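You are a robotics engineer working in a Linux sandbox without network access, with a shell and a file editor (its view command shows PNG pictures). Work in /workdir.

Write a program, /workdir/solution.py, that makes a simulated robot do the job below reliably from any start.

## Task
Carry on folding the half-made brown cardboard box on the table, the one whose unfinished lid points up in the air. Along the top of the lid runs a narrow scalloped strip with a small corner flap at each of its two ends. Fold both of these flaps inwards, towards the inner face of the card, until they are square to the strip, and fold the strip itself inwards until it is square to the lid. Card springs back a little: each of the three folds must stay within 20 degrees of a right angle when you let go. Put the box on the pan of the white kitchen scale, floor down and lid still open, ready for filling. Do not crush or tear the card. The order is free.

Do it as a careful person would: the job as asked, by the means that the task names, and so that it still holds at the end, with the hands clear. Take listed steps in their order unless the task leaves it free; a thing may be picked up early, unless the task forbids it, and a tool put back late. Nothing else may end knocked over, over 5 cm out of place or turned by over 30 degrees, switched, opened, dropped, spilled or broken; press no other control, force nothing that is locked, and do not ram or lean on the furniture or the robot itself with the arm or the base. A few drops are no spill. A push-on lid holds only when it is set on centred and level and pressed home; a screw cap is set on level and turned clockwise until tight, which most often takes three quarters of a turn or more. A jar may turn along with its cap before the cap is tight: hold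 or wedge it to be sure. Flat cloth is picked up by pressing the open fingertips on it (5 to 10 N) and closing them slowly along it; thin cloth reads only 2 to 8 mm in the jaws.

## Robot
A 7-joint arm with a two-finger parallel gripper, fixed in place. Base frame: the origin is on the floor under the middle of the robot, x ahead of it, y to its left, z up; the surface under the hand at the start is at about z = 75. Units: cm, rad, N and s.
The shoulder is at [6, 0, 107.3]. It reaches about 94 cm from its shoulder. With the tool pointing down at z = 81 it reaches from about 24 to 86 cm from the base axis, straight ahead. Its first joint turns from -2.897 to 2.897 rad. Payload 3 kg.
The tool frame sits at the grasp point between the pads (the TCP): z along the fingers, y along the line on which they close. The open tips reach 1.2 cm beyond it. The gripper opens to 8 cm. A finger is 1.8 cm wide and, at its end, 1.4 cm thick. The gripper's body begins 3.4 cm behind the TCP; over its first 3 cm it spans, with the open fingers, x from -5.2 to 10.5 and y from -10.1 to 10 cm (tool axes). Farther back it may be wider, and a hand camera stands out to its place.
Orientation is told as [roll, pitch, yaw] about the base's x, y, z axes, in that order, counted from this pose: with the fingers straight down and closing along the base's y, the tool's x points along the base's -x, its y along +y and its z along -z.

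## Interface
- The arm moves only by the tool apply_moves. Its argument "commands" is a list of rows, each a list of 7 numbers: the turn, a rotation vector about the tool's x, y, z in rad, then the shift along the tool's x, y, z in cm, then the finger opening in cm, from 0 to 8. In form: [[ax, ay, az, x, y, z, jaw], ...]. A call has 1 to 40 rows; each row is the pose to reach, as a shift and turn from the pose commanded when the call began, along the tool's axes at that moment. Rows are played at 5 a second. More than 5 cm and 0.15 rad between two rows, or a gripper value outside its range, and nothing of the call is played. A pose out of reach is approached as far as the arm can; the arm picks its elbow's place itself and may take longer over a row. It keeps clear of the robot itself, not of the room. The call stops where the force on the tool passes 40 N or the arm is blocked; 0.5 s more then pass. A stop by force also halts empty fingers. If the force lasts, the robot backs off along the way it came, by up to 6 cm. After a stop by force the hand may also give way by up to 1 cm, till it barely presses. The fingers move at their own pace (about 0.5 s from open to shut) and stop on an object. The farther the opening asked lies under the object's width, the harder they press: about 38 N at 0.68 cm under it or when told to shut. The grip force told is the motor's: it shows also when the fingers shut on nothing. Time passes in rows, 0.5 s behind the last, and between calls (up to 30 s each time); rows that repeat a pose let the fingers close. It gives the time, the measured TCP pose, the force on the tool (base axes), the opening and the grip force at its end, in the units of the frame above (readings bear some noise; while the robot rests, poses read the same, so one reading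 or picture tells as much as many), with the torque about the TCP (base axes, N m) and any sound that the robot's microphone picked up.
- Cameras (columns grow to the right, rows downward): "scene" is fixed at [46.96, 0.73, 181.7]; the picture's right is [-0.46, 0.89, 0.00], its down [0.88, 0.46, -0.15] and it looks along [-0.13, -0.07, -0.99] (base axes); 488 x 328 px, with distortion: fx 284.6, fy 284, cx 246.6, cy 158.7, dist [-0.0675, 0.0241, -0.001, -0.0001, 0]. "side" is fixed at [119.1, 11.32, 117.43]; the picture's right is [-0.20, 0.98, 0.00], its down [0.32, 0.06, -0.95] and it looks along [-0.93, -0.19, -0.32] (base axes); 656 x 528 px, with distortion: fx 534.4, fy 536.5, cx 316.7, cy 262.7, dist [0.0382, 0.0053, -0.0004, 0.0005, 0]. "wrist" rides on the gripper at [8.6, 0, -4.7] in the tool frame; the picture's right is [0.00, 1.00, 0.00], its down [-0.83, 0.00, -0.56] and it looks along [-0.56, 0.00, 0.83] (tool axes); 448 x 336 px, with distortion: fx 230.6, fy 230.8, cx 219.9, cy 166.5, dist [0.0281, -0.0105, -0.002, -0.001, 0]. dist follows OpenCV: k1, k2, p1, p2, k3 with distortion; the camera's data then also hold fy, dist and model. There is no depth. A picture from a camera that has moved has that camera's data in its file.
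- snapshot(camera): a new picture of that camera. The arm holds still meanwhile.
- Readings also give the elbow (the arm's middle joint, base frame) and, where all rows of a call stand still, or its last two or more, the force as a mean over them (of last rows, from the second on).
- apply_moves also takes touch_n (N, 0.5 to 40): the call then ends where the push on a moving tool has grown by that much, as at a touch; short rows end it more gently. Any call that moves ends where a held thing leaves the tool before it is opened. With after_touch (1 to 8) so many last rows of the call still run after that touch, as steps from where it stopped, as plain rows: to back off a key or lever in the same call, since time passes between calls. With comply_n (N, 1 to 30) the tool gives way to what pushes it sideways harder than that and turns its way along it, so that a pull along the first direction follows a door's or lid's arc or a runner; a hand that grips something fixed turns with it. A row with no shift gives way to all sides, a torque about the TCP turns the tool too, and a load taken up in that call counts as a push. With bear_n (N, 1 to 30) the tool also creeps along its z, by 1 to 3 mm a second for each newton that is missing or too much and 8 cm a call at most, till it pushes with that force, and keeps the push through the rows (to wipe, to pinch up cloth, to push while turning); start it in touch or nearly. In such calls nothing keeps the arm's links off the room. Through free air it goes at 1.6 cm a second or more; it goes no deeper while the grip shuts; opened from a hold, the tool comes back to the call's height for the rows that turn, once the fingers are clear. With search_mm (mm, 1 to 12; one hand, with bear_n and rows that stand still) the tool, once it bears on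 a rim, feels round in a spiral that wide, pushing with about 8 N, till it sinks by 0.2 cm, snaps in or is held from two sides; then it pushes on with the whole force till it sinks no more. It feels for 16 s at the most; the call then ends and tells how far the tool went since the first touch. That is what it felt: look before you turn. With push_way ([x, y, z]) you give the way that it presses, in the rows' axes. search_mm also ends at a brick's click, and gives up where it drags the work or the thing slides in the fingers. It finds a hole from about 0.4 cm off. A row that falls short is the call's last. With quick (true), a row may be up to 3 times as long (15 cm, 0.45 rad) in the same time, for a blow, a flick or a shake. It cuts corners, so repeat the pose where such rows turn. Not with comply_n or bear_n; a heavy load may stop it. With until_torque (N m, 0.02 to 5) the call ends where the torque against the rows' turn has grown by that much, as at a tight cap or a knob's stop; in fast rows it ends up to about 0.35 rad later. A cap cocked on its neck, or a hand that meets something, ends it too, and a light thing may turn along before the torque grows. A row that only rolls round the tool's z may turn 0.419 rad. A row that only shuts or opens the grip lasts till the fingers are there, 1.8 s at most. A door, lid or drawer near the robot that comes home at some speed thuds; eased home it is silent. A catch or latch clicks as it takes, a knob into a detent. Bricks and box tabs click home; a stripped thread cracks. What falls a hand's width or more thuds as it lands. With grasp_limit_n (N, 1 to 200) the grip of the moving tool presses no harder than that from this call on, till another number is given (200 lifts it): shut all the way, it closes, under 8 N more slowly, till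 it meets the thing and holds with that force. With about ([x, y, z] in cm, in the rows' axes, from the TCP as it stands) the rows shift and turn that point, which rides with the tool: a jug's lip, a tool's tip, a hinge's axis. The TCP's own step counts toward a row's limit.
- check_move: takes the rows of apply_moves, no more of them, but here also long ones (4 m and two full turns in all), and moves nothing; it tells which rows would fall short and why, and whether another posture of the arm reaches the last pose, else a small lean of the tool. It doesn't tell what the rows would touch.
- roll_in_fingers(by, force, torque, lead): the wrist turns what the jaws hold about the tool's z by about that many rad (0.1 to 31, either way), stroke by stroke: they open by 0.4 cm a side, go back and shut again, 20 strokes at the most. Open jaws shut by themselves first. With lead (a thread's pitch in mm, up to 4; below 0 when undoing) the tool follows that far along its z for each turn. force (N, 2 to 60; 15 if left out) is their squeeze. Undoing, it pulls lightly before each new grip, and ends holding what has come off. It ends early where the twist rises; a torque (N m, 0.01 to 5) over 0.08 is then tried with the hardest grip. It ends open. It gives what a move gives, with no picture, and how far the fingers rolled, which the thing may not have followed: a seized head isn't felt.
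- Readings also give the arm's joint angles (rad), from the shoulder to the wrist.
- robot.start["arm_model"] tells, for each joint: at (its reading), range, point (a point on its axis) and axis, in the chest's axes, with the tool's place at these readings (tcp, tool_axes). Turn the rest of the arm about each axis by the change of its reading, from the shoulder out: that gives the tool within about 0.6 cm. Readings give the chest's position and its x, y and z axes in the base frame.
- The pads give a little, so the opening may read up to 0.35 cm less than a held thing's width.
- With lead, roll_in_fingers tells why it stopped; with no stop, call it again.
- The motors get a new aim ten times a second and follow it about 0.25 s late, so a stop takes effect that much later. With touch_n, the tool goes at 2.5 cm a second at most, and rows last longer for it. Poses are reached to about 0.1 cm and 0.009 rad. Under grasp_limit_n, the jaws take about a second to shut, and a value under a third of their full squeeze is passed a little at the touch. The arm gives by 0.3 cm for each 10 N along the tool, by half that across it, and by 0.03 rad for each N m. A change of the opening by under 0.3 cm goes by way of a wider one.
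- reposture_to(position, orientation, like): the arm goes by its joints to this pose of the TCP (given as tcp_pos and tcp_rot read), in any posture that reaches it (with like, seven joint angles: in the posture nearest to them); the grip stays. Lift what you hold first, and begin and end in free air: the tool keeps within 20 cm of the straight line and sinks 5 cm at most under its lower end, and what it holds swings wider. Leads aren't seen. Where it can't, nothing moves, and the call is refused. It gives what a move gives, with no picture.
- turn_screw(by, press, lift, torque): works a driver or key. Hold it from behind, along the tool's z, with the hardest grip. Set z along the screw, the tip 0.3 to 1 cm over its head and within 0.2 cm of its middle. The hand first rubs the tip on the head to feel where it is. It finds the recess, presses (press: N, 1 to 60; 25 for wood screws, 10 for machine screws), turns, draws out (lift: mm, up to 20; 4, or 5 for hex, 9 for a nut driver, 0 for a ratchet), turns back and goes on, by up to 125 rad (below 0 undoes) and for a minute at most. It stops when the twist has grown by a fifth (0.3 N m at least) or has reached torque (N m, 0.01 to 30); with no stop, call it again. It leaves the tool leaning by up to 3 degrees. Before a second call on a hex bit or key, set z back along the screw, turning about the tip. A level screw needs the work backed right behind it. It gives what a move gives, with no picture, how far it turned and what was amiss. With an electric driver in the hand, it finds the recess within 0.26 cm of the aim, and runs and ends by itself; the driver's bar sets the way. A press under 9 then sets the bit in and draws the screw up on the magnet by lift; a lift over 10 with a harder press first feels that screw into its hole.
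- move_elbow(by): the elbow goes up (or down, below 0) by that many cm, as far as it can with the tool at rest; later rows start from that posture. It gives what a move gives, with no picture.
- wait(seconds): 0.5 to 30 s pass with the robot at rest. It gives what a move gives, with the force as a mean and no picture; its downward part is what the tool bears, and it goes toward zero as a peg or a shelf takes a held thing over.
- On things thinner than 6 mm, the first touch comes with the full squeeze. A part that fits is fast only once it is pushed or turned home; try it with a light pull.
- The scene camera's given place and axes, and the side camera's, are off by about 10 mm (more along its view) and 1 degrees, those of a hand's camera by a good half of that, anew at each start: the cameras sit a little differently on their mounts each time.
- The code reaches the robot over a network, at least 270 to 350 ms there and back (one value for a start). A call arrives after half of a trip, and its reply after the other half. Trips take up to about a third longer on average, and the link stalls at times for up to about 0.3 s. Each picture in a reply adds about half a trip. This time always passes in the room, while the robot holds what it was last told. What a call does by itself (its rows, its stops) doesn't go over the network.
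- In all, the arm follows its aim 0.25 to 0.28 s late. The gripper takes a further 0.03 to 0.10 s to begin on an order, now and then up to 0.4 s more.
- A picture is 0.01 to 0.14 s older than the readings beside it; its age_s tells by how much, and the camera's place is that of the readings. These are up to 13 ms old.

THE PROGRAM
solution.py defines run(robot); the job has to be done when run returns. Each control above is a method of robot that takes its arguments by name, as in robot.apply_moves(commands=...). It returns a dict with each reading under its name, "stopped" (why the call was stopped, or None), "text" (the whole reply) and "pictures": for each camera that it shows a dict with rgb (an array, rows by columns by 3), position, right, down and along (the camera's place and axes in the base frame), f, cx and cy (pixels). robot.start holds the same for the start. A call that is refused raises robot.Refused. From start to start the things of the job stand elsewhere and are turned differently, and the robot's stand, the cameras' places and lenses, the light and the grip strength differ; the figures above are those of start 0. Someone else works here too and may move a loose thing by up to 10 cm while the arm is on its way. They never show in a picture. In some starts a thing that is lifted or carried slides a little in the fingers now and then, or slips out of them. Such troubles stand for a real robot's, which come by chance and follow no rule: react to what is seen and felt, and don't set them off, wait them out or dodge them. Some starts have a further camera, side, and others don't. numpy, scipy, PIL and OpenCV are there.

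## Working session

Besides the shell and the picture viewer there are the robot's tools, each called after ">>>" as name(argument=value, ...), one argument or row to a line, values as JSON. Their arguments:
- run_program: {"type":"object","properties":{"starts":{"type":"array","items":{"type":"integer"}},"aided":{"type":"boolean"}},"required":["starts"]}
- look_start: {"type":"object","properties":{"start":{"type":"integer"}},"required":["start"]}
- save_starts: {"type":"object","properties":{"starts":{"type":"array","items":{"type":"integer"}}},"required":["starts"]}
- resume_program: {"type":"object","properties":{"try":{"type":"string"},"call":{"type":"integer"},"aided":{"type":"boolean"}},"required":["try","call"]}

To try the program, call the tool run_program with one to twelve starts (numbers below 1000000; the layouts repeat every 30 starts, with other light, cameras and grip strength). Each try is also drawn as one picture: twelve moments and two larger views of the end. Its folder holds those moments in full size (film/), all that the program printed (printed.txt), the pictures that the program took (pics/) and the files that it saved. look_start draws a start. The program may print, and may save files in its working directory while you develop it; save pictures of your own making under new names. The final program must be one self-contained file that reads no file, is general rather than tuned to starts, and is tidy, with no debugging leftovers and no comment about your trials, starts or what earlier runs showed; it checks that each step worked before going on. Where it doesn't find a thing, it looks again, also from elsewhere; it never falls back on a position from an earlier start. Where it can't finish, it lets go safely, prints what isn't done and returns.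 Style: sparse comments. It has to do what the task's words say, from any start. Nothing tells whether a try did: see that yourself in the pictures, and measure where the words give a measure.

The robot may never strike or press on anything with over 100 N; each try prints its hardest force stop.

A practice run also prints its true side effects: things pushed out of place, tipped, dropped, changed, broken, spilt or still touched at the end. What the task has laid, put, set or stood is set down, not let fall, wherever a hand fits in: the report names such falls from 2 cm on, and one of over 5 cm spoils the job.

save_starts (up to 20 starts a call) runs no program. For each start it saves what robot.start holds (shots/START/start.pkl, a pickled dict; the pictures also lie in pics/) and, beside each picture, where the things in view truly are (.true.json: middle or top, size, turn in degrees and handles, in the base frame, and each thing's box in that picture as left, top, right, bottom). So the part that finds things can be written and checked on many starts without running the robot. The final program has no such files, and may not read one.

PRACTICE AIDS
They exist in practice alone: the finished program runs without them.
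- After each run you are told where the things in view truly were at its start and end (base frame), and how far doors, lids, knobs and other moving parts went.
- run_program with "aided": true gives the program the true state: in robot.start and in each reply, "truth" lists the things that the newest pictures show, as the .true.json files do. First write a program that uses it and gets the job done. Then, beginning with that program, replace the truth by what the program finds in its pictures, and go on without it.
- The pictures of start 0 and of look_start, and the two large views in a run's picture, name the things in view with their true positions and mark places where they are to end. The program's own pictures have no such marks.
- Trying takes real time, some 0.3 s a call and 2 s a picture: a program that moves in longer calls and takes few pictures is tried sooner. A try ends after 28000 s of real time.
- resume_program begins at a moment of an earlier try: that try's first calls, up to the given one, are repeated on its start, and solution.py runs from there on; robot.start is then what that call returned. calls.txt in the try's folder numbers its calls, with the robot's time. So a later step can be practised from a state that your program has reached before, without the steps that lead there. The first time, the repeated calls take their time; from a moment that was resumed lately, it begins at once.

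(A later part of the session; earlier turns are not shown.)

>>> run_program(
  starts=[39,41,57,2],
  aided=true,
)

```text
start 39: the program ran to its end; ended at 434 s after 192 calls; force stops 0; side effects: none; picture: runs/086_start39/film.png
truly, at the start (base frame, cm): right lid corner flap middle [56.3, 17.2, 95.9], turned to 10.0 degrees (shut 90.0, open 0.0); left lid corner flap middle [37.8, 26.4, 95.9], turned to 10.0 degrees (shut 90.0, open 0.0); front lid skirt middle [47.2, 22.1, 96.0], turned to 30.0 degrees (shut 90.0, open 0.0); half-folded box middle [43.3, 14.2, 75.0], turned -116.0 degrees; kitchen scale pan top [41.5, 55.7, 76.8], turned -45.0 degrees; lid left locking tongue middle [37.8, 27.2, 92.2], turned to -0.0 degrees (shut 11.0, open 0.0); left lid skirt middle [37.6, 26.3, 87.5], turned to -0.0 degrees (shut 90.0, open 0.0)
truly, at the end (base frame, cm): right lid corner flap middle [46.9, 37.9, 93.3], turned to 89.7 degrees (shut 90.0, open 0.0); left lid corner flap middle [35.3, 49.4, 95.2], turned to 89.0 degrees (shut 90.0, open 0.0); front lid skirt middle [41.5, 43.7, 96.4], turned to 73.5 degrees (shut 90.0, open 0.0); half-folded box middle [37.7, 43.1, 77.1], turned -135.0 degrees; kitchen scale pan top [41.5, 55.7, 76.8], turned -45.0 degrees; front wall middle [33.8, 38.6, 80.5], turned to 90.0 degrees (shut 90.0, open 0.0); front left locking tongue middle [30.4, 45.4, 82.5], turned to 25.0 degrees (shut 25.0, open 0.0); front left corner flap middle [30.3, 46.1, 81.5], turned to 89.9 degrees (shut 90.0, open 0.0); front right locking tongue middle [40.9, 35.0, 80.7], turned to 25.0 degrees (shut 25.0, open 0.0); front right corner flap middle [41.4, 35.2, 79.7], turned to 90.0 degrees (shut 90.0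, open 0.0); left wall middle [32.4, 48.4, 81.3], turned to 90.0 degrees (shut 90.0, open 0.0); lid panel middle [43.1, 46.3, 90.1], turned to 15.3 degrees (shut 90.0, open 0.0); right wall middle [43.6, 37.2, 79.4], turned to 90.0 degrees (shut 90.0, open 0.0); back left locking tongue middle [34.9, 50.8, 82.4], turned to 0.0 degrees (shut 25.0, open 0.0); back left corner flap middle [35.3, 50.9, 81.6], turned to 93.0 degrees (shut 90.0, open 0.0); left lid skirt middle [35.6, 53.7, 90.8], turned to 0.3 degrees (shut 90.0, open 0.0)
truly, parts that move: right lid corner flap turns from 90 (shut) to 0 (open) degrees: 10 at the start, 9 to 90.6 on the way, 89.7 at the end; left lid corner flap turns from 90 (shut) to 0 (open) degrees: 10 at the start, 10 to 90.1 on the way, 89 at the end; front lid skirt turns from 90 (shut) to 0 (open) degrees: 30 at the start, 24 to 91.3 on the way, 73.5 at the end; lid left locking tongue turns from 11 (shut) to 0 (open) degrees: -0 at the start, -0 to -0 on the way, 0 at the end; left lid skirt turns from 90 (shut) to 0 (open) degrees: -0 at the start, -0 to 0.3 on the way, 0.3 at the end; lid panel turns from 90 (shut) to 0 (open) degrees: -0 at the start, -0 to 24.3 on the way, 15.3 at the end; back left locking tongue turns from 25 (shut) to 0 (open) degrees: 0 at the start, 0 to 0 on the way, 0 at the end; back left corner flap turns from 90 (shut) to 0 (open) degrees: 93 at the start, 92.9 to 93 on the way, 93 at the end
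S 7 -10 0 30 11 10 err 0.1 1  m 0.85
S 22 -5 5 29 10 9 err 0.1 1  m 0.83
S 40 -11 3 27 10 89 err 0.0 1  m 0.88
S 55 -5 6 26 10 89 err 0.0 1  m 0.82
S 73 -13 6 26 90 89 err 0.1 1  m 0.86
S 88 -8 11 25 90 89 err 0.1 1  m 0.85
S 102 -12 14 82 89 89 err 0.1 2  m 0.84
  scale 108 0.1
  slipped 122 0.07 0.06 13 [76.6, 79.8]
  down 126 81.18 flip -1 None
  left at 131 [43.1, 14.2, 75.0] 0 [-3. 13. 77.] meant [43.06 14.13 74.97]
Looking again, as the box met something on its way.
S 138 -3 12 76 89 89 err 0.1 1  m 0.88
S 152 -13 19 82 88 89 err 0.1 2  m 0.85
  scale 158 0.1
  # moved 170 apply_moves t 408.4 [41.9 46.5 79.3 41.5 55.7 76.8] -> [41.1 45.9 77.3 41.5 55.7 76.8] tcp [36.99, 41.74, 82.21]
  slipped 172 0.04 0.07 13 [76.9, 80.0]
  # moved 173 apply_moves t 411.4 [42.  46.7 78.5 41.5 55.7 76.8] -> [39.  44.4 77.1 41.5 55.7 76.8] tcp [37.0, 41.75, 82.19]
  # moved 175 apply_moves t 418.2 [39.8 45.3 77.4 41.5 55.7 76.8] -> [37.7 43.1 77.1 41.5 55.7 76.8] tcp [30.09, 34.57, 91.42]
  left at 177 [37.7, 43.1, 77.1] 7 [-5. 15. 74.] meant [41.94 46.72 74.98]
Looking again, as a move fell short.
Looking again, as a move fell short.
Looking again, as a move fell short.
Looking again, as a move fell short.
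Looking again, as a move fell short.
Looking again, as a move fell short.
Looking again, as a move fell short.
Looking again, as a move fell short.
Looking again, as a move fell short.
Looking again, as a move fell short.
Looking again, as a move fell short.
Looking again, as a move fell short.
Looking again, as a move fell short.
Looking again, as a move fell short.
Looking again, as a move fell short.
Looking again, as a move fell short.
Not done: putting the box on the scale's pan.

start 41: the program ran to its end; ended at 450 s after 196 calls; force stops 0; side effects: none; picture: runs/086_start41/film.png
truly, at the start (base frame, cm): right lid corner flap middle [51.6, 9.9, 95.9], turned to 10.0 degrees (shut 90.0, open 0.0); left lid corner flap middle [68.1, 22.3, 95.9], turned to 10.0 degrees (shut 90.0, open 0.0); front lid skirt middle [60.1, 15.8, 96.0], turned to 30.0 degrees (shut 90.0, open 0.0); half-folded box middle [54.8, 22.9, 75.0], turned 127.0 degrees; kitchen scale pan top [43.3, 50.4, 76.8], turned -45.0 degrees; lid right locking tongue middle [51.8, 9.1, 92.2], turned to -0.0 degrees (shut 11.0, open 0.0); lid panel middle [59.8, 16.1, 88.0], turned to -0.0 degrees (shut 90.0, open 0.0); right lid skirt middle [51.3, 9.9, 87.5], turned to -0.0 degrees (shut 90.0, open 0.0); lid left locking tongue middle [68.8, 21.9, 92.2], turned to -0.0 degrees (shut 11.0, open 0.0); front right locking tongue middle [46.7, 21.2, 79.6], turned to 25.0 degrees (shut 25.0, open 0.0); front wall middle [51.2, 27.7, 78.5], turned to 90.0 degrees (shut 90.0, open 0.0); front right corner flap middle [46.7, 20.6, 78.5], turned to 90.0 degrees (shut 90.0, open 0.0); left lid skirt middle [68.2, 22.5, 87.5], turned to -0.0 degrees (shut 90.0, open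 0.0); right wall middle [48.4, 18.1, 78.3], turned to 90.0 degrees (shut 90.0, open 0.0); kitchen scale tare button middle [39.9, 39.2, 76.9], slid to -0.0 (shut 0.0, open 0.2); front left locking tongue middle [58.7, 30.1, 79.6], turned to 25.0 degrees (shut 25.0, open 0.0)
truly, at the end (base frame, cm): right lid corner flap middle [36.0, 54.7, 93.6], turned to 89.4 degrees (shut 90.0, open 0.0); left lid corner flap middle [47.8, 43.2, 93.6], turned to 89.8 degrees (shut 90.0, open 0.0); front lid skirt middle [42.0, 49.0, 95.8], turned to 81.3 degrees (shut 90.0, open 0.0); half-folded box middle [43.3, 50.3, 76.8], turned 46.0 degrees; kitchen scale pan top [43.3, 50.4, 76.8], turned -45.0 degrees; lid right locking tongue middle [32.6, 54.7, 94.1], turned to 0.0 degrees (shut 11.0, open 0.0); lid panel middle [39.6, 46.6, 89.9], turned to 14.0 degrees (shut 90.0, open 0.0); right lid skirt middle [32.1, 53.9, 89.4], turned to 0.2 degrees (shut 90.0, open 0.0); lid left locking tongue middle [47.8, 39.8, 94.1], turned to 0.0 degrees (shut 11.0, open 0.0); left lid skirt middle [47.1, 39.2, 89.4], turned to 0.2 degrees (shut 90.0, open 0.0); back right locking tongue middle [35.1, 53.4, 81.2], turned to 0.0 degrees (shut 25.0, open 0.0); back wall middle [38.9, 45.9, 80.3], turned to 87.1 degrees (shut 90.0, open 0.0); back right corner flap middle [35.3, 53.2, 80.3], turned to 93.0 degrees (shut 90.0, open 0.0); front right locking tongue middle [40.4, 58.1, 81.4], turned to 25.0 degrees (shut 25.0, open 0.0); right wall middle [37.5, 55.9, 80.1], turned to 90.0 degrees (shut 90.0, open 0.0); front right corner flap middle [39.8, 58.0, 80.3], turned to 89.9 degrees (shut 90.0, open 0.0)
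truly, parts that move: right lid corner flap turns from 90 (shut) to 0 (open) degrees: 10 at the start, 8.6 to 90.4 on the way, 89.4 at the end; left lid corner flap turns from 90 (shut) to 0 (open) degrees: 10 at the start, 9.9 to 90.6 on the way, 89.8 at the end; front lid skirt turns from 90 (shut) to 0 (open) degrees: 30 at the start, 27.4 to 91.3 on the way, 81.3 at the end; lid right locking tongue turns from 11 (shut) to 0 (open) degrees: -0 at the start, -0 to -0 on the way, 0 at the end; lid panel turns from 90 (shut) to 0 (open) degrees: -0 at the start, -0 to 21.7 on the way, 14 at the end; right lid skirt turns from 90 (shut) to 0 (open) degrees: -0 at the start, -0 to 0.2 on the way, 0.2 at the end; lid left locking tongue turns from 11 (shut) to 0 (open) degrees: -0 at the start, -0 to -0 on the way, 0 at the end; front right locking tongue turns from 25 (shut) to 0 (open) degrees: 25 at the start, 25 to 25 on the way, 25 at the end
S 6 -11 1 29 10 9 err 0.0 1  m 0.82
S 21 -5 4 29 9 9 err 0.1 1  m 0.76
S 39 -6 6 29 9 90 err 0.1 1  m 0.79
S 57 -6 3 30 89 89 err 0.1 2  m 0.81
S 71 -11 11 83 88 89 err 0.1 2  m 0.88
  scale 77 0.2
  slipped 90 0.05 0.08 14 [76.3, 80.1]
  down 94 81.11 flip -1 None
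  left at 99 [54.0, 23.0, 75.0] 0 [-2. 12. 78.] meant [54.24 23.23 74.93]
Looking again, as the box met something on its way.
S 106 -3 12 78 88 89 err 0.1 2  m 0.82
S 120 -12 14 83 88 88 err 0.1 2  m 0.86
  scale 126 0.2
  # moved 137 apply_moves t 321.2 [46.6 42.7 79.5 43.3 50.4 76.8] -> [47.3 43.4 77.3 43.3 50.4 76.8] tcp [51.28, 47.69, 82.27]
  slipped 139 0.06 0.07 13 [76.9, 79.6]
  # moved 140 apply_moves t 324.5 [46.4 42.5 78.3 43.3 50.4 76.8] -> [49.2 45.5 76.8 43.3 50.4 76.8] tcp [51.28, 47.68, 82.25]
  left at 144 [49.4, 45.7, 76.8] 0 [-5. 10. 76.] meant [46.44 42.66 74.94]
Looking again, as a move fell short.
S 151 -7 10 76 88 89 err 0.1 2  m 0.87
S 165 -11 15 83 88 89 err 0.1 2  m 0.84
  scale 171 0.2
  hover 182 True (13, [78.2, 81.1]) 0.07 25.5
  down 185 81.28 flip -1 None
  left at 189 [43.3, 50.3, 76.8] 0 [-3. 14. 81.] meant [43.1  50.46 76.8 ]
S 196 -3 13 81 88 88 err 0.1 2  m 0.83
Done: the three folds are square and the box stands on the scale.

start 57: the program ran to its end; ended at 363 s after 163 calls; force stops 0; side effects: none; picture: runs/086_start57/film.png
truly, at the start (base frame, cm): right lid corner flap middle [49.5, 2.4, 95.9], turned to 10.0 degrees (shut 90.0, open 0.0); left lid corner flap middle [58.1, 21.2, 95.9], turned to 10.0 degrees (shut 90.0, open 0.0); front lid skirt middle [54.1, 11.6, 96.0], turned to 30.0 degrees (shut 90.0, open 0.0); half-folded box middle [46.1, 15.3, 75.0], turned 156.0 degrees; kitchen scale pan top [32.1, 46.3, 76.8], turned -45.0 degrees; lid right locking tongue middle [50.0, 1.8, 92.2], turned to -0.0 degrees (shut 11.0, open 0.0); right lid skirt middle [49.3, 2.3, 87.5], turned to -0.0 degrees (shut 90.0, open 0.0); lid panel middle [53.7, 11.8, 88.0], turned to -0.0 degrees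 (shut 90.0, open 0.0)
truly, at the end (base frame, cm): left lid corner flap middle [35.9, 41.3, 95.1], turned to 89.8 degrees (shut 90.0, open 0.0); front lid skirt middle [41.5, 34.9, 95.7], turned to 77.0 degrees (shut 90.0, open 0.0); half-folded box middle [33.7, 33.2, 76.5], turned -143.0 degrees; kitchen scale pan top [32.1, 46.3, 76.8], turned -45.0 degrees; front wall middle [29.3, 29.2, 80.1], turned to 90.0 degrees (shut 90.0, open 0.0); front left locking tongue middle [27.1, 36.4, 82.3], turned to 25.0 degrees (shut 25.0, open 0.0); front left corner flap middle [27.1, 37.1, 81.3], turned to 90.0 degrees (shut 90.0, open 0.0); front right locking tongue middle [35.9, 24.6, 79.8], turned to 25.0 degrees (shut 25.0, open 0.0); left wall middle [29.4, 39.1, 81.1], turned to 90.0 degrees (shut 90.0, open 0.0); lid panel middle [41.9, 36.7, 89.0], turned to 10.3 degrees (shut 90.0, open 0.0); front right corner flap middle [36.3, 24.7, 78.7], turned to 89.9 degrees (shut 90.0, open 0.0); lid left locking tongue middle [36.5, 44.8, 95.0], turned to -0.0 degrees (shut 11.0, open 0.0); left lid skirt middle [35.7, 45.0, 90.3], turned to 0.1 degrees (shut 90.0, open 0.0); back left locking tongue middle [32.4, 41.1, 82.1], turned to 0.0 degrees (shut 25.0, open 0.0); right wall middle [38.8, 26.5, 78.4], turned to 90.0 degrees (shut 90.0, open 0.0); back left corner flap middle [33.1, 41.4, 81.6], turned to 93.0 degrees (shut 90.0, open 0.0)
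truly, parts that move: right lid corner flap turns from 90 (shut) to 0 (open) degrees: 10 at the start, 9.4 to 90.5 on the way, 89.7 at the end; left lid corner flap turns from 90 (shut) to 0 (open) degrees: 10 at the start, 9.2 to 90.6 on the way, 89.8 at the end; front lid skirt turns from 90 (shut) to 0 (open) degrees: 30 at the start, 28.2 to 91.1 on the way, 77 at the end; lid right locking tongue turns from 11 (shut) to 0 (open) degrees: -0 at the start, -0 to -0 on the way, 0 at the end; right lid skirt turns from 90 (shut) to 0 (open) degrees: -0 at the start, -0 to 0.1 on the way, 0.1 at the end; lid panel turns from 90 (shut) to 0 (open) degrees: -0 at the start, -0 to 23.5 on the way, 10.3 at the end; lid left locking tongue turns from 11 (shut) to 0 (open) degrees: -0 at the start, -0 to -0 on the way, -0 at the end; left lid skirt turns from 90 (shut) to 0 (open) degrees: -0 at the start, -0 to 0.1 on the way, 0.1 at the end
S 6 -11 0 29 9 10 err 0.1 1  m 0.85
S 21 -7 5 30 10 9 err 0.2 1  m 0.81
S 39 -10 3 28 9 89 err 0.1 2  m 0.84
S 57 -8 1 28 89 88 err 0.2 3  m 0.83
S 71 -12 17 84 89 88 err 0.2 2  m 0.84
  scale 78 0.1
  slipped 91 0.05 0.11 13 [76.0, 79.9]
  down 95 81.68 flip 1 None
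  left at 100 [47.1, 15.6, 75.0] 0 [-7. 10. 72.] meant [47.04 15.36 74.84]
Looking again, as the box met something on its way.
S 107 -8 10 71 90 88 err 0.1 2  m 0.84
S 121 -13 16 83 89 88 err 0.2 2  m 0.81
  scale 128 0.1
  slipped 141 0.09 0.04 13 [76.8, 79.6]
  # moved 142 apply_moves t 334.7 [36.4 37.5 78.2 32.1 46.3 76.8] -> [36.4 36.4 76.6 32.1 46.3 76.8] tcp [31.4, 32.5, 82.26]
  # moved 144 apply_moves t 342.4 [36.5 36.4 76.6 32.1 46.3 76.8] -> [33.7 33.2 76.5 32.1 46.3 76.8] tcp [24.01, 25.08, 96.58]
  left at 146 [33.7, 33.2, 76.5] 10 [-18.  10.  77.] meant [36.37 37.41 74.84]
Looking again, as a move fell short.
Looking again, as a move fell short.
Looking again, as a move fell short.
Looking again, as a move fell short.
Looking again, as a move fell short.
Looking again, as a move fell short.
Looking again, as a move fell short.
Looking again, as a move fell short.
Looking again, as a move fell short.
Looking again, as a move fell short.
Looking again, as a move fell short.
Looking again, as a move fell short.
Looking again, as a move fell short.
Looking again, as a move fell short.
Looking again, as a move fell short.
Looking again, as a move fell short.
Looking again, as a move fell short.
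Looking again, as a move fell short.
Not done: putting the box on the scale's pan.

start 2: the program ran to its end; ended at 504 s after 195 calls; force stops 0; side effects: none; picture: runs/086_start2/film.png
truly, at the start (base frame, cm): right lid corner flap middle [46.0, -31.5, 95.9], turned to 10.0 degrees (shut 90.0, open 0.0); left lid corner flap middle [66.1, -36.5, 95.9], turned to 10.0 degrees (shut 90.0, open 0.0); front lid skirt middle [55.9, -34.3, 96.0], turned to 30.0 degrees (shut 90.0, open 0.0); half-folded box middle [58.1, -25.8, 75.0], turned 76.0 degrees; kitchen scale pan top [74.5, 15.0, 76.8], turned -90.0 degrees; lid right locking tongue middle [45.5, -32.1, 92.2], turned to -0.0 degrees (shut 11.0, open 0.0); right lid skirt middle [45.9, -31.3, 87.5], turned to -0.0 degrees (shut 90.0, open 0.0); lid panel middle [56.0, -34.0, 88.0], turned to -0.0 degrees (shut 90.0, open 0.0); lid left locking tongue middle [66.2, -37.3, 92.2], turned to -0.0 degrees (shut 11.0, open 0.0); front right locking tongue middle [51.7, -20.6, 79.6], turned to 25.0 degrees (shut 25.0, open 0.0); front right corner flap middle [51.3, -20.9, 78.5], turned to 90.0 degrees (shut 90.0, open 0.0); front wall middle [59.6, -20.0, 78.5], turned to 90.0 degrees (shut 90.0, open 0.0); right wall middle [50.3, -23.9, 78.3], turned to 90.0 degrees (shut 90.0, open 0.0); back right locking tongue middle [49.5, -27.3, 79.4], turned to -0.0 degrees (shut 25.0, open 0.0); left lid skirt middle [66.3, -36.4, 87.5], turned to -0.0 degrees (shut 90.0, open 0.0); back right corner flap middle [49.7, -27.8, 78.8], turned to 93.0 degrees (shut 90.0, open 0.0)
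truly, at the end (base frame, cm): right lid corner flap middle [66.4, 13.8, 93.3], turned to 89.4 degrees (shut 90.0, open 0.0); left lid corner flap middle [82.9, 13.7, 93.3], turned to 89.5 degrees (shut 90.0, open 0.0); front lid skirt middle [74.7, 13.9, 95.5], turned to 81.6 degrees (shut 90.0, open 0.0); half-folded box middle [74.7, 15.3, 76.8], turned 90.0 degrees; kitchen scale pan top [74.5, 15.1, 76.8], turned -91.0 degrees; lid right locking tongue middle [64.0, 11.4, 93.9], turned to 0.0 degrees (shut 11.0, open 0.0); right lid skirt middle [64.1, 10.2, 89.3], turned to 0.3 degrees (shut 90.0, open 0.0); lid panel middle [74.6, 10.2, 89.8], turned to 19.1 degrees (shut 90.0, open 0.0); lid left locking tongue middle [85.3, 11.2, 93.9], turned to 0.0 degrees (shut 11.0, open 0.0); left lid skirt middle [85.1, 10.1, 89.3], turned to 0.3 degrees (shut 90.0, open 0.0); front right locking tongue middle [67.2, 18.8, 81.4], turned to 25.0 degrees (shut 25.0, open 0.0); back right locking tongue middle [66.6, 11.8, 81.2], turned to 0.0 degrees (shut 25.0, open 0.0); front right corner flap middle [66.9, 18.4, 80.3], turned to 89.9 degrees (shut 90.0, open 0.0); right wall middle [66.7, 15.3, 80.1], turned to 90.0 degrees (shut 90.0, open 0.0); back right corner flap middle [66.9, 11.7, 80.4], turned to 93.0 degrees (shut 90.0, open 0.0); front wall middle [74.7, 21.3, 80.3], turned to 90.0 degrees (shut 90.0, open 0.0)
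truly, parts that move: right lid corner flap turns from 90 (shut) to 0 (open) degrees: 10 at the start, 10 to 89.8 on the way, 89.4 at the end; left lid corner flap turns from 90 (shut) to 0 (open) degrees: 10 at the start, 10 to 90.2 on the way, 89.5 at the end; front lid skirt turns from 90 (shut) to 0 (open) degrees: 30 at the start, 27.2 to 91.3 on the way, 81.6 at the end; lid right locking tongue turns from 11 (shut) to 0 (open) degrees: -0 at the start, -0 to -0 on the way, 0 at the end; right lid skirt turns from 90 (shut) to 0 (open) degrees: -0 at the start, -0 to 0.3 on the way, 0.3 at the end; lid panel turns from 90 (shut) to 0 (open) degrees: -0 at the start, -0 to 25.1 on the way, 19.1 at the end; lid left locking tongue turns from 11 (shut) to 0 (open) degrees: -0 at the start, -0 to -0 on the way, 0 at the end; front right locking tongue turns from 25 (shut) to 0 (open) degrees: 25 at the start, 25 to 25 on the way, 25 at the end
S 6 -11 0 30 11 10 err 0.1 1  m 0.81
S 21 -5 3 29 10 9 err 0.1 1  m 0.74
S 39 -5 3 30 10 90 err 0.1 1  m 0.73
S 57 -6 4 29 89 90 err 0.1 1  m 0.75
S 71 -12 13 83 90 89 err 0.1 1  m 0.82
  scale 78 0.2
  slipped 91 0.03 0.04 13 [76.9, 79.9]
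  # stopped 93 t 253.4 stopped in row 27: the held thing left the tool; the commanded pose is now the measured one w 0.0
  # moved 94 apply_moves t 254.9 [ 59.5 -22.7  76.7  74.5  15.   76.8] -> [ 60.3 -19.6  76.4  74.5  15.   76.8] tcp [61.16, -15.37, 82.99]
  left at 98 [60.6, -18.4, 75.0] 0 [-3.  9. 73.] meant [ 59.47 -22.14  74.99]
Looking again, as a move was stopped (stopped in row 27: the held thing left the tool; the commanded pose is now the measured one).
S 105 -3 9 72 89 89 err 0.1 1  m 0.85
S 119 -12 15 83 89 88 err 0.1 1  m 0.83
  scale 125 0.2
  down 138 81.07 flip -1 None
  left at 143 [60.7, -18.8, 75.0] 0 [-3. 13. 77.] meant [ 60.79 -18.76  74.97]
Looking again, as the box met something on its way.
S 150 -3 13 78 88 89 err 0.1 1  m 0.83
S 164 -14 21 83 88 88 err 0.1 1  m 0.83
  scale 170 0.2
  hover 181 True (12, [78.1, 80.9]) 0.05 37.4
  down 184 81.28 flip -1 None
  left at 188 [74.7, 15.3, 76.8] 0 [-5. 19. 82.] meant [74.68 15.32 76.8 ]
S 195 -7 19 82 89 88 err 0.2 1  m 0.86
Done: the three folds are square and the box stands on the scale.
```

```bash
cd /workdir/dev && wc -l [1-5][0-9]_*.py && cat 10_base.py 20_arm.py
```

```text
   49 10_base.py
  159 20_arm.py
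   50 25_view.py
  134 30_box.py
  230 35_fit.py
   74 40_scale.py
  177 45_plan.py
  311 50_job.py
 1184 total
"""Fold the corner flaps and the top strip of the box's lid, then set the box on the kitchen scale.

Units are cm and rad. The box frame has its origin in the middle of the floor, x towards the
front wall and z up; the lid rises from the back wall.
"""
from itertools import product

import cv2
import numpy as np
from scipy import ndimage
from scipy.spatial.transform import Rotation

TABLE = 75.0
UP = np.array([0.0, 0.0, 1.0])
deg = np.radians


class Setback(Exception):
    """A step went wrong; the hand is to get clear and the scene is to be looked at anew."""


class OutOfReach(Exception):
    """The arm can't do the step where the box now stands."""


def turn(vector):
    return Rotation.from_rotvec(np.asarray(vector, float)).as_matrix()


def rotvec(matrix):
    return Rotation.from_matrix(matrix).as_rotvec()


def unit(v):
    return np.asarray(v, float) / np.linalg.norm(v)


def wrap(angle):
    return (angle + np.pi) % (2 * np.pi) - np.pi


def level(angle):
    return np.array([np.cos(angle), np.sin(angle), 0.0])


def bearing(v):
    return np.arctan2(v[1], v[0])


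# ---------------------------------------------------------------- the arm

TOOL_DOWN = np.diag([-1.0, 1.0, -1.0])
SHOULDER = np.array([6.0, 0.0, 107.3])
HEADING_MID, HEADING_SPAN = 0.785, 2.862
FULL_STRETCH = 71.5
CLEAR = TABLE + 32.0
CARD_READING = 0.015


def tool_axes(z, y):
    z = unit(z)
    y = unit(y - (y @ z) * z)
    return np.column_stack([np.cross(y, z), y, z])


def to_polar(pose):
    """Radius, bearing, height, heading within the last joint's range, and tilt."""
    p, R = pose
    axis = np.cross(-UP, R[:, 2])
    tilt = axis * np.arccos(np.clip(-R[2, 2], -1, 1)) / max(np.linalg.norm(axis), 1e-9)
    way = p - SHOULDER
    yaw = bearing((turn(-tilt) @ R @ TOOL_DOWN)[:, 0])
    heading = wrap(yaw - bearing(way) - HEADING_MID) + HEADING_MID
    return np.array([np.hypot(way[0], way[1]), bearing(way), p[2], heading, tilt[0], tilt[1]])


def from_polar(v):
    p = SHOULDER * [1, 1, 0] + v[0] * level(v[1]) + v[2] * UP
    return p, turn([v[4], v[5], 0]) @ turn((v[1] + v[3]) * UP) @ TOOL_DOWN


def wrist_room(poses):
    """How far the last joint stays from its stops along a path; below 0 if it can't follow."""
    headings = np.unwrap([to_polar(pose)[3] for pose in poses])
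    return HEADING_SPAN - np.abs(headings - HEADING_MID).max()


def stretch(pose):
    """Distance from the shoulder to the arm's wrist."""
    p, R = pose
    way = p - 20.7 * R[:, 2] - SHOULDER
    along = way @ R[:, 2]
    return np.hypot(along, np.linalg.norm(way - along * R[:, 2]) - 8.8)


def within_reach(pose):
    polar = to_polar(pose)
    polar[0] = max(polar[0], 26.0)
    while stretch(from_polar(polar)) > FULL_STRETCH - 1.5:
        polar[0] -= 0.5
    return from_polar(polar)


def feasible(path, spare=0.0):
    return wrist_room(path) > 0.15 and max(map(stretch, path)) < FULL_STRETCH + 1 - spare


def shifted(pose, by):
    return pose[0] + by, pose[1]


class Arm:
    def __init__(self, robot):
        self.robot = robot
        self.read(robot.start)
        self.jaw = float(np.clip(round(self.width), 0, 8))
        self.holding = False

    def read(self, reply):
        self.pose = (np.array(reply["tcp_pos"], float),
                     Rotation.from_euler("xyz", reply["tcp_rot"]).as_matrix() @ TOOL_DOWN)
        self.width = reply["grip_width"]

    def call(self, control, **arguments):
        try:
            reply = control(**arguments)
        except self.robot.Refused as refusal:
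            raise Setback(f"a call was refused ({refusal})")
        self.read(reply)
        self.holding &= "left the tool" not in (reply["stopped"] or "")
        if reply["stopped"] and not ("touch_n" in arguments and "force" in reply["stopped"]):
            raise Setback(f"a move was stopped ({reply['stopped']})")
        return reply

    def row(self, pose):
        p, R = self.pose
        return [*map(float, rotvec(R.T @ pose[1])), *map(float, R.T @ (pose[0] - p)), self.jaw]

    def follow(self, poses, step=4.0, swing=0.13, touch=None):
        """Move through the poses. Returns True if the move ended at a touch."""
        todo, (p, R) = [], self.pose
        for q, Q in poses:
            w = rotvec(R.T @ Q)
            n = max(1, int(np.ceil(max(np.linalg.norm(q - p) / step, np.linalg.norm(w) / swing))))
            todo += [(p + (q - p) * i / n, R @ turn(w * i / n)) for i in range(1, n + 1)]
            p, R = q, Q
        while todo:
            rows = []
            while todo and len(rows) < 40 and (not rows or np.linalg.norm(rows[-1][:3]) < 2.8):
                last = todo.pop(0)
                rows.append(self.row(last))
            if self.call(self.robot.apply_moves, commands=rows, **({"touch_n": touch} if touch else {}))["stopped"]:
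                return True
            if np.linalg.norm(self.pose[0] - last[0]) > 1.0 or np.linalg.norm(self.row(last)[:3]) > 0.08:
                raise Setback("a move fell short")
        return False

    def grip(self, opening):
        self.jaw = float(opening)
        for _ in range(3):
            self.call(self.robot.apply_moves, commands=[[0, 0, 0, 0, 0, 0, self.jaw]])
            if abs(self.width - opening) < 0.3:
                self.holding = opening == 0 and self.width > CARD_READING
                return
        raise Setback(f"the fingers stopped at {self.width} cm")

    def swing(self, pose):
        """Go by the joints, into the plain posture with the elbow on top."""
        radius, way, _, heading = to_polar(pose)[:4]
        angles = Rotation.from_matrix(pose[1] @ TOOL_DOWN).as_euler("xyz")
        like = np.array([way, (radius - 48) / 35, 0, 2.0, 0, 1.2, -heading])
        self.call(self.robot.reposture_to, position=pose[0].tolist(), orientation=angles.tolist(), like=like.tolist())

    def travel(self, goal, jaw):
        """Go to the goal above everything on the table."""
        a, b = to_polar(self.pose), to_polar(goal)
        a[2], b[2] = max(a[2], CLEAR), max(b[2], CLEAR)
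        if self.pose[0][2] < CLEAR - 0.5:
            self.follow([within_reach(from_polar(a))])
        legs = 1 + int(abs(b[1] - a[1]) / 0.8)
        for leg in range(1, legs + 1):
            self.swing(within_reach(from_polar(a + (b - a) * leg / legs)))
        if jaw != self.jaw or np.linalg.norm(goal[0] - self.pose[0]) > 0.3:
            self.jaw = float(jaw)
            self.follow([goal])

    def reaches(self, poses):
        rows, before = [self.row(pose) for pose in poses], np.zeros(3)
        for row in rows:
            # Turns of more than half a circle must not flip to the short way round.
            w = np.array(row[:3])
            before = min(w, w - 2 * np.pi * unit(w + 1e-9), key=lambda option: np.linalg.norm(option - before))
            row[:3] = map(float, before)
        try:
            return "fall short" not in self.robot.check_move(commands=rows)["text"]
        except self.robot.Refused:
            return False

    def choose(self, paths, jaw):
        """Go to the start of the first of the paths that the arm can follow, and return that path."""
        for path in filter(feasible, paths):
            try:
                self.travel(path[0], jaw)
            except Setback:
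                continue
            if self.reaches(path[1:-1:1 + len(path) // 30] + path[-1:]):
                return path
        raise OutOfReach
```

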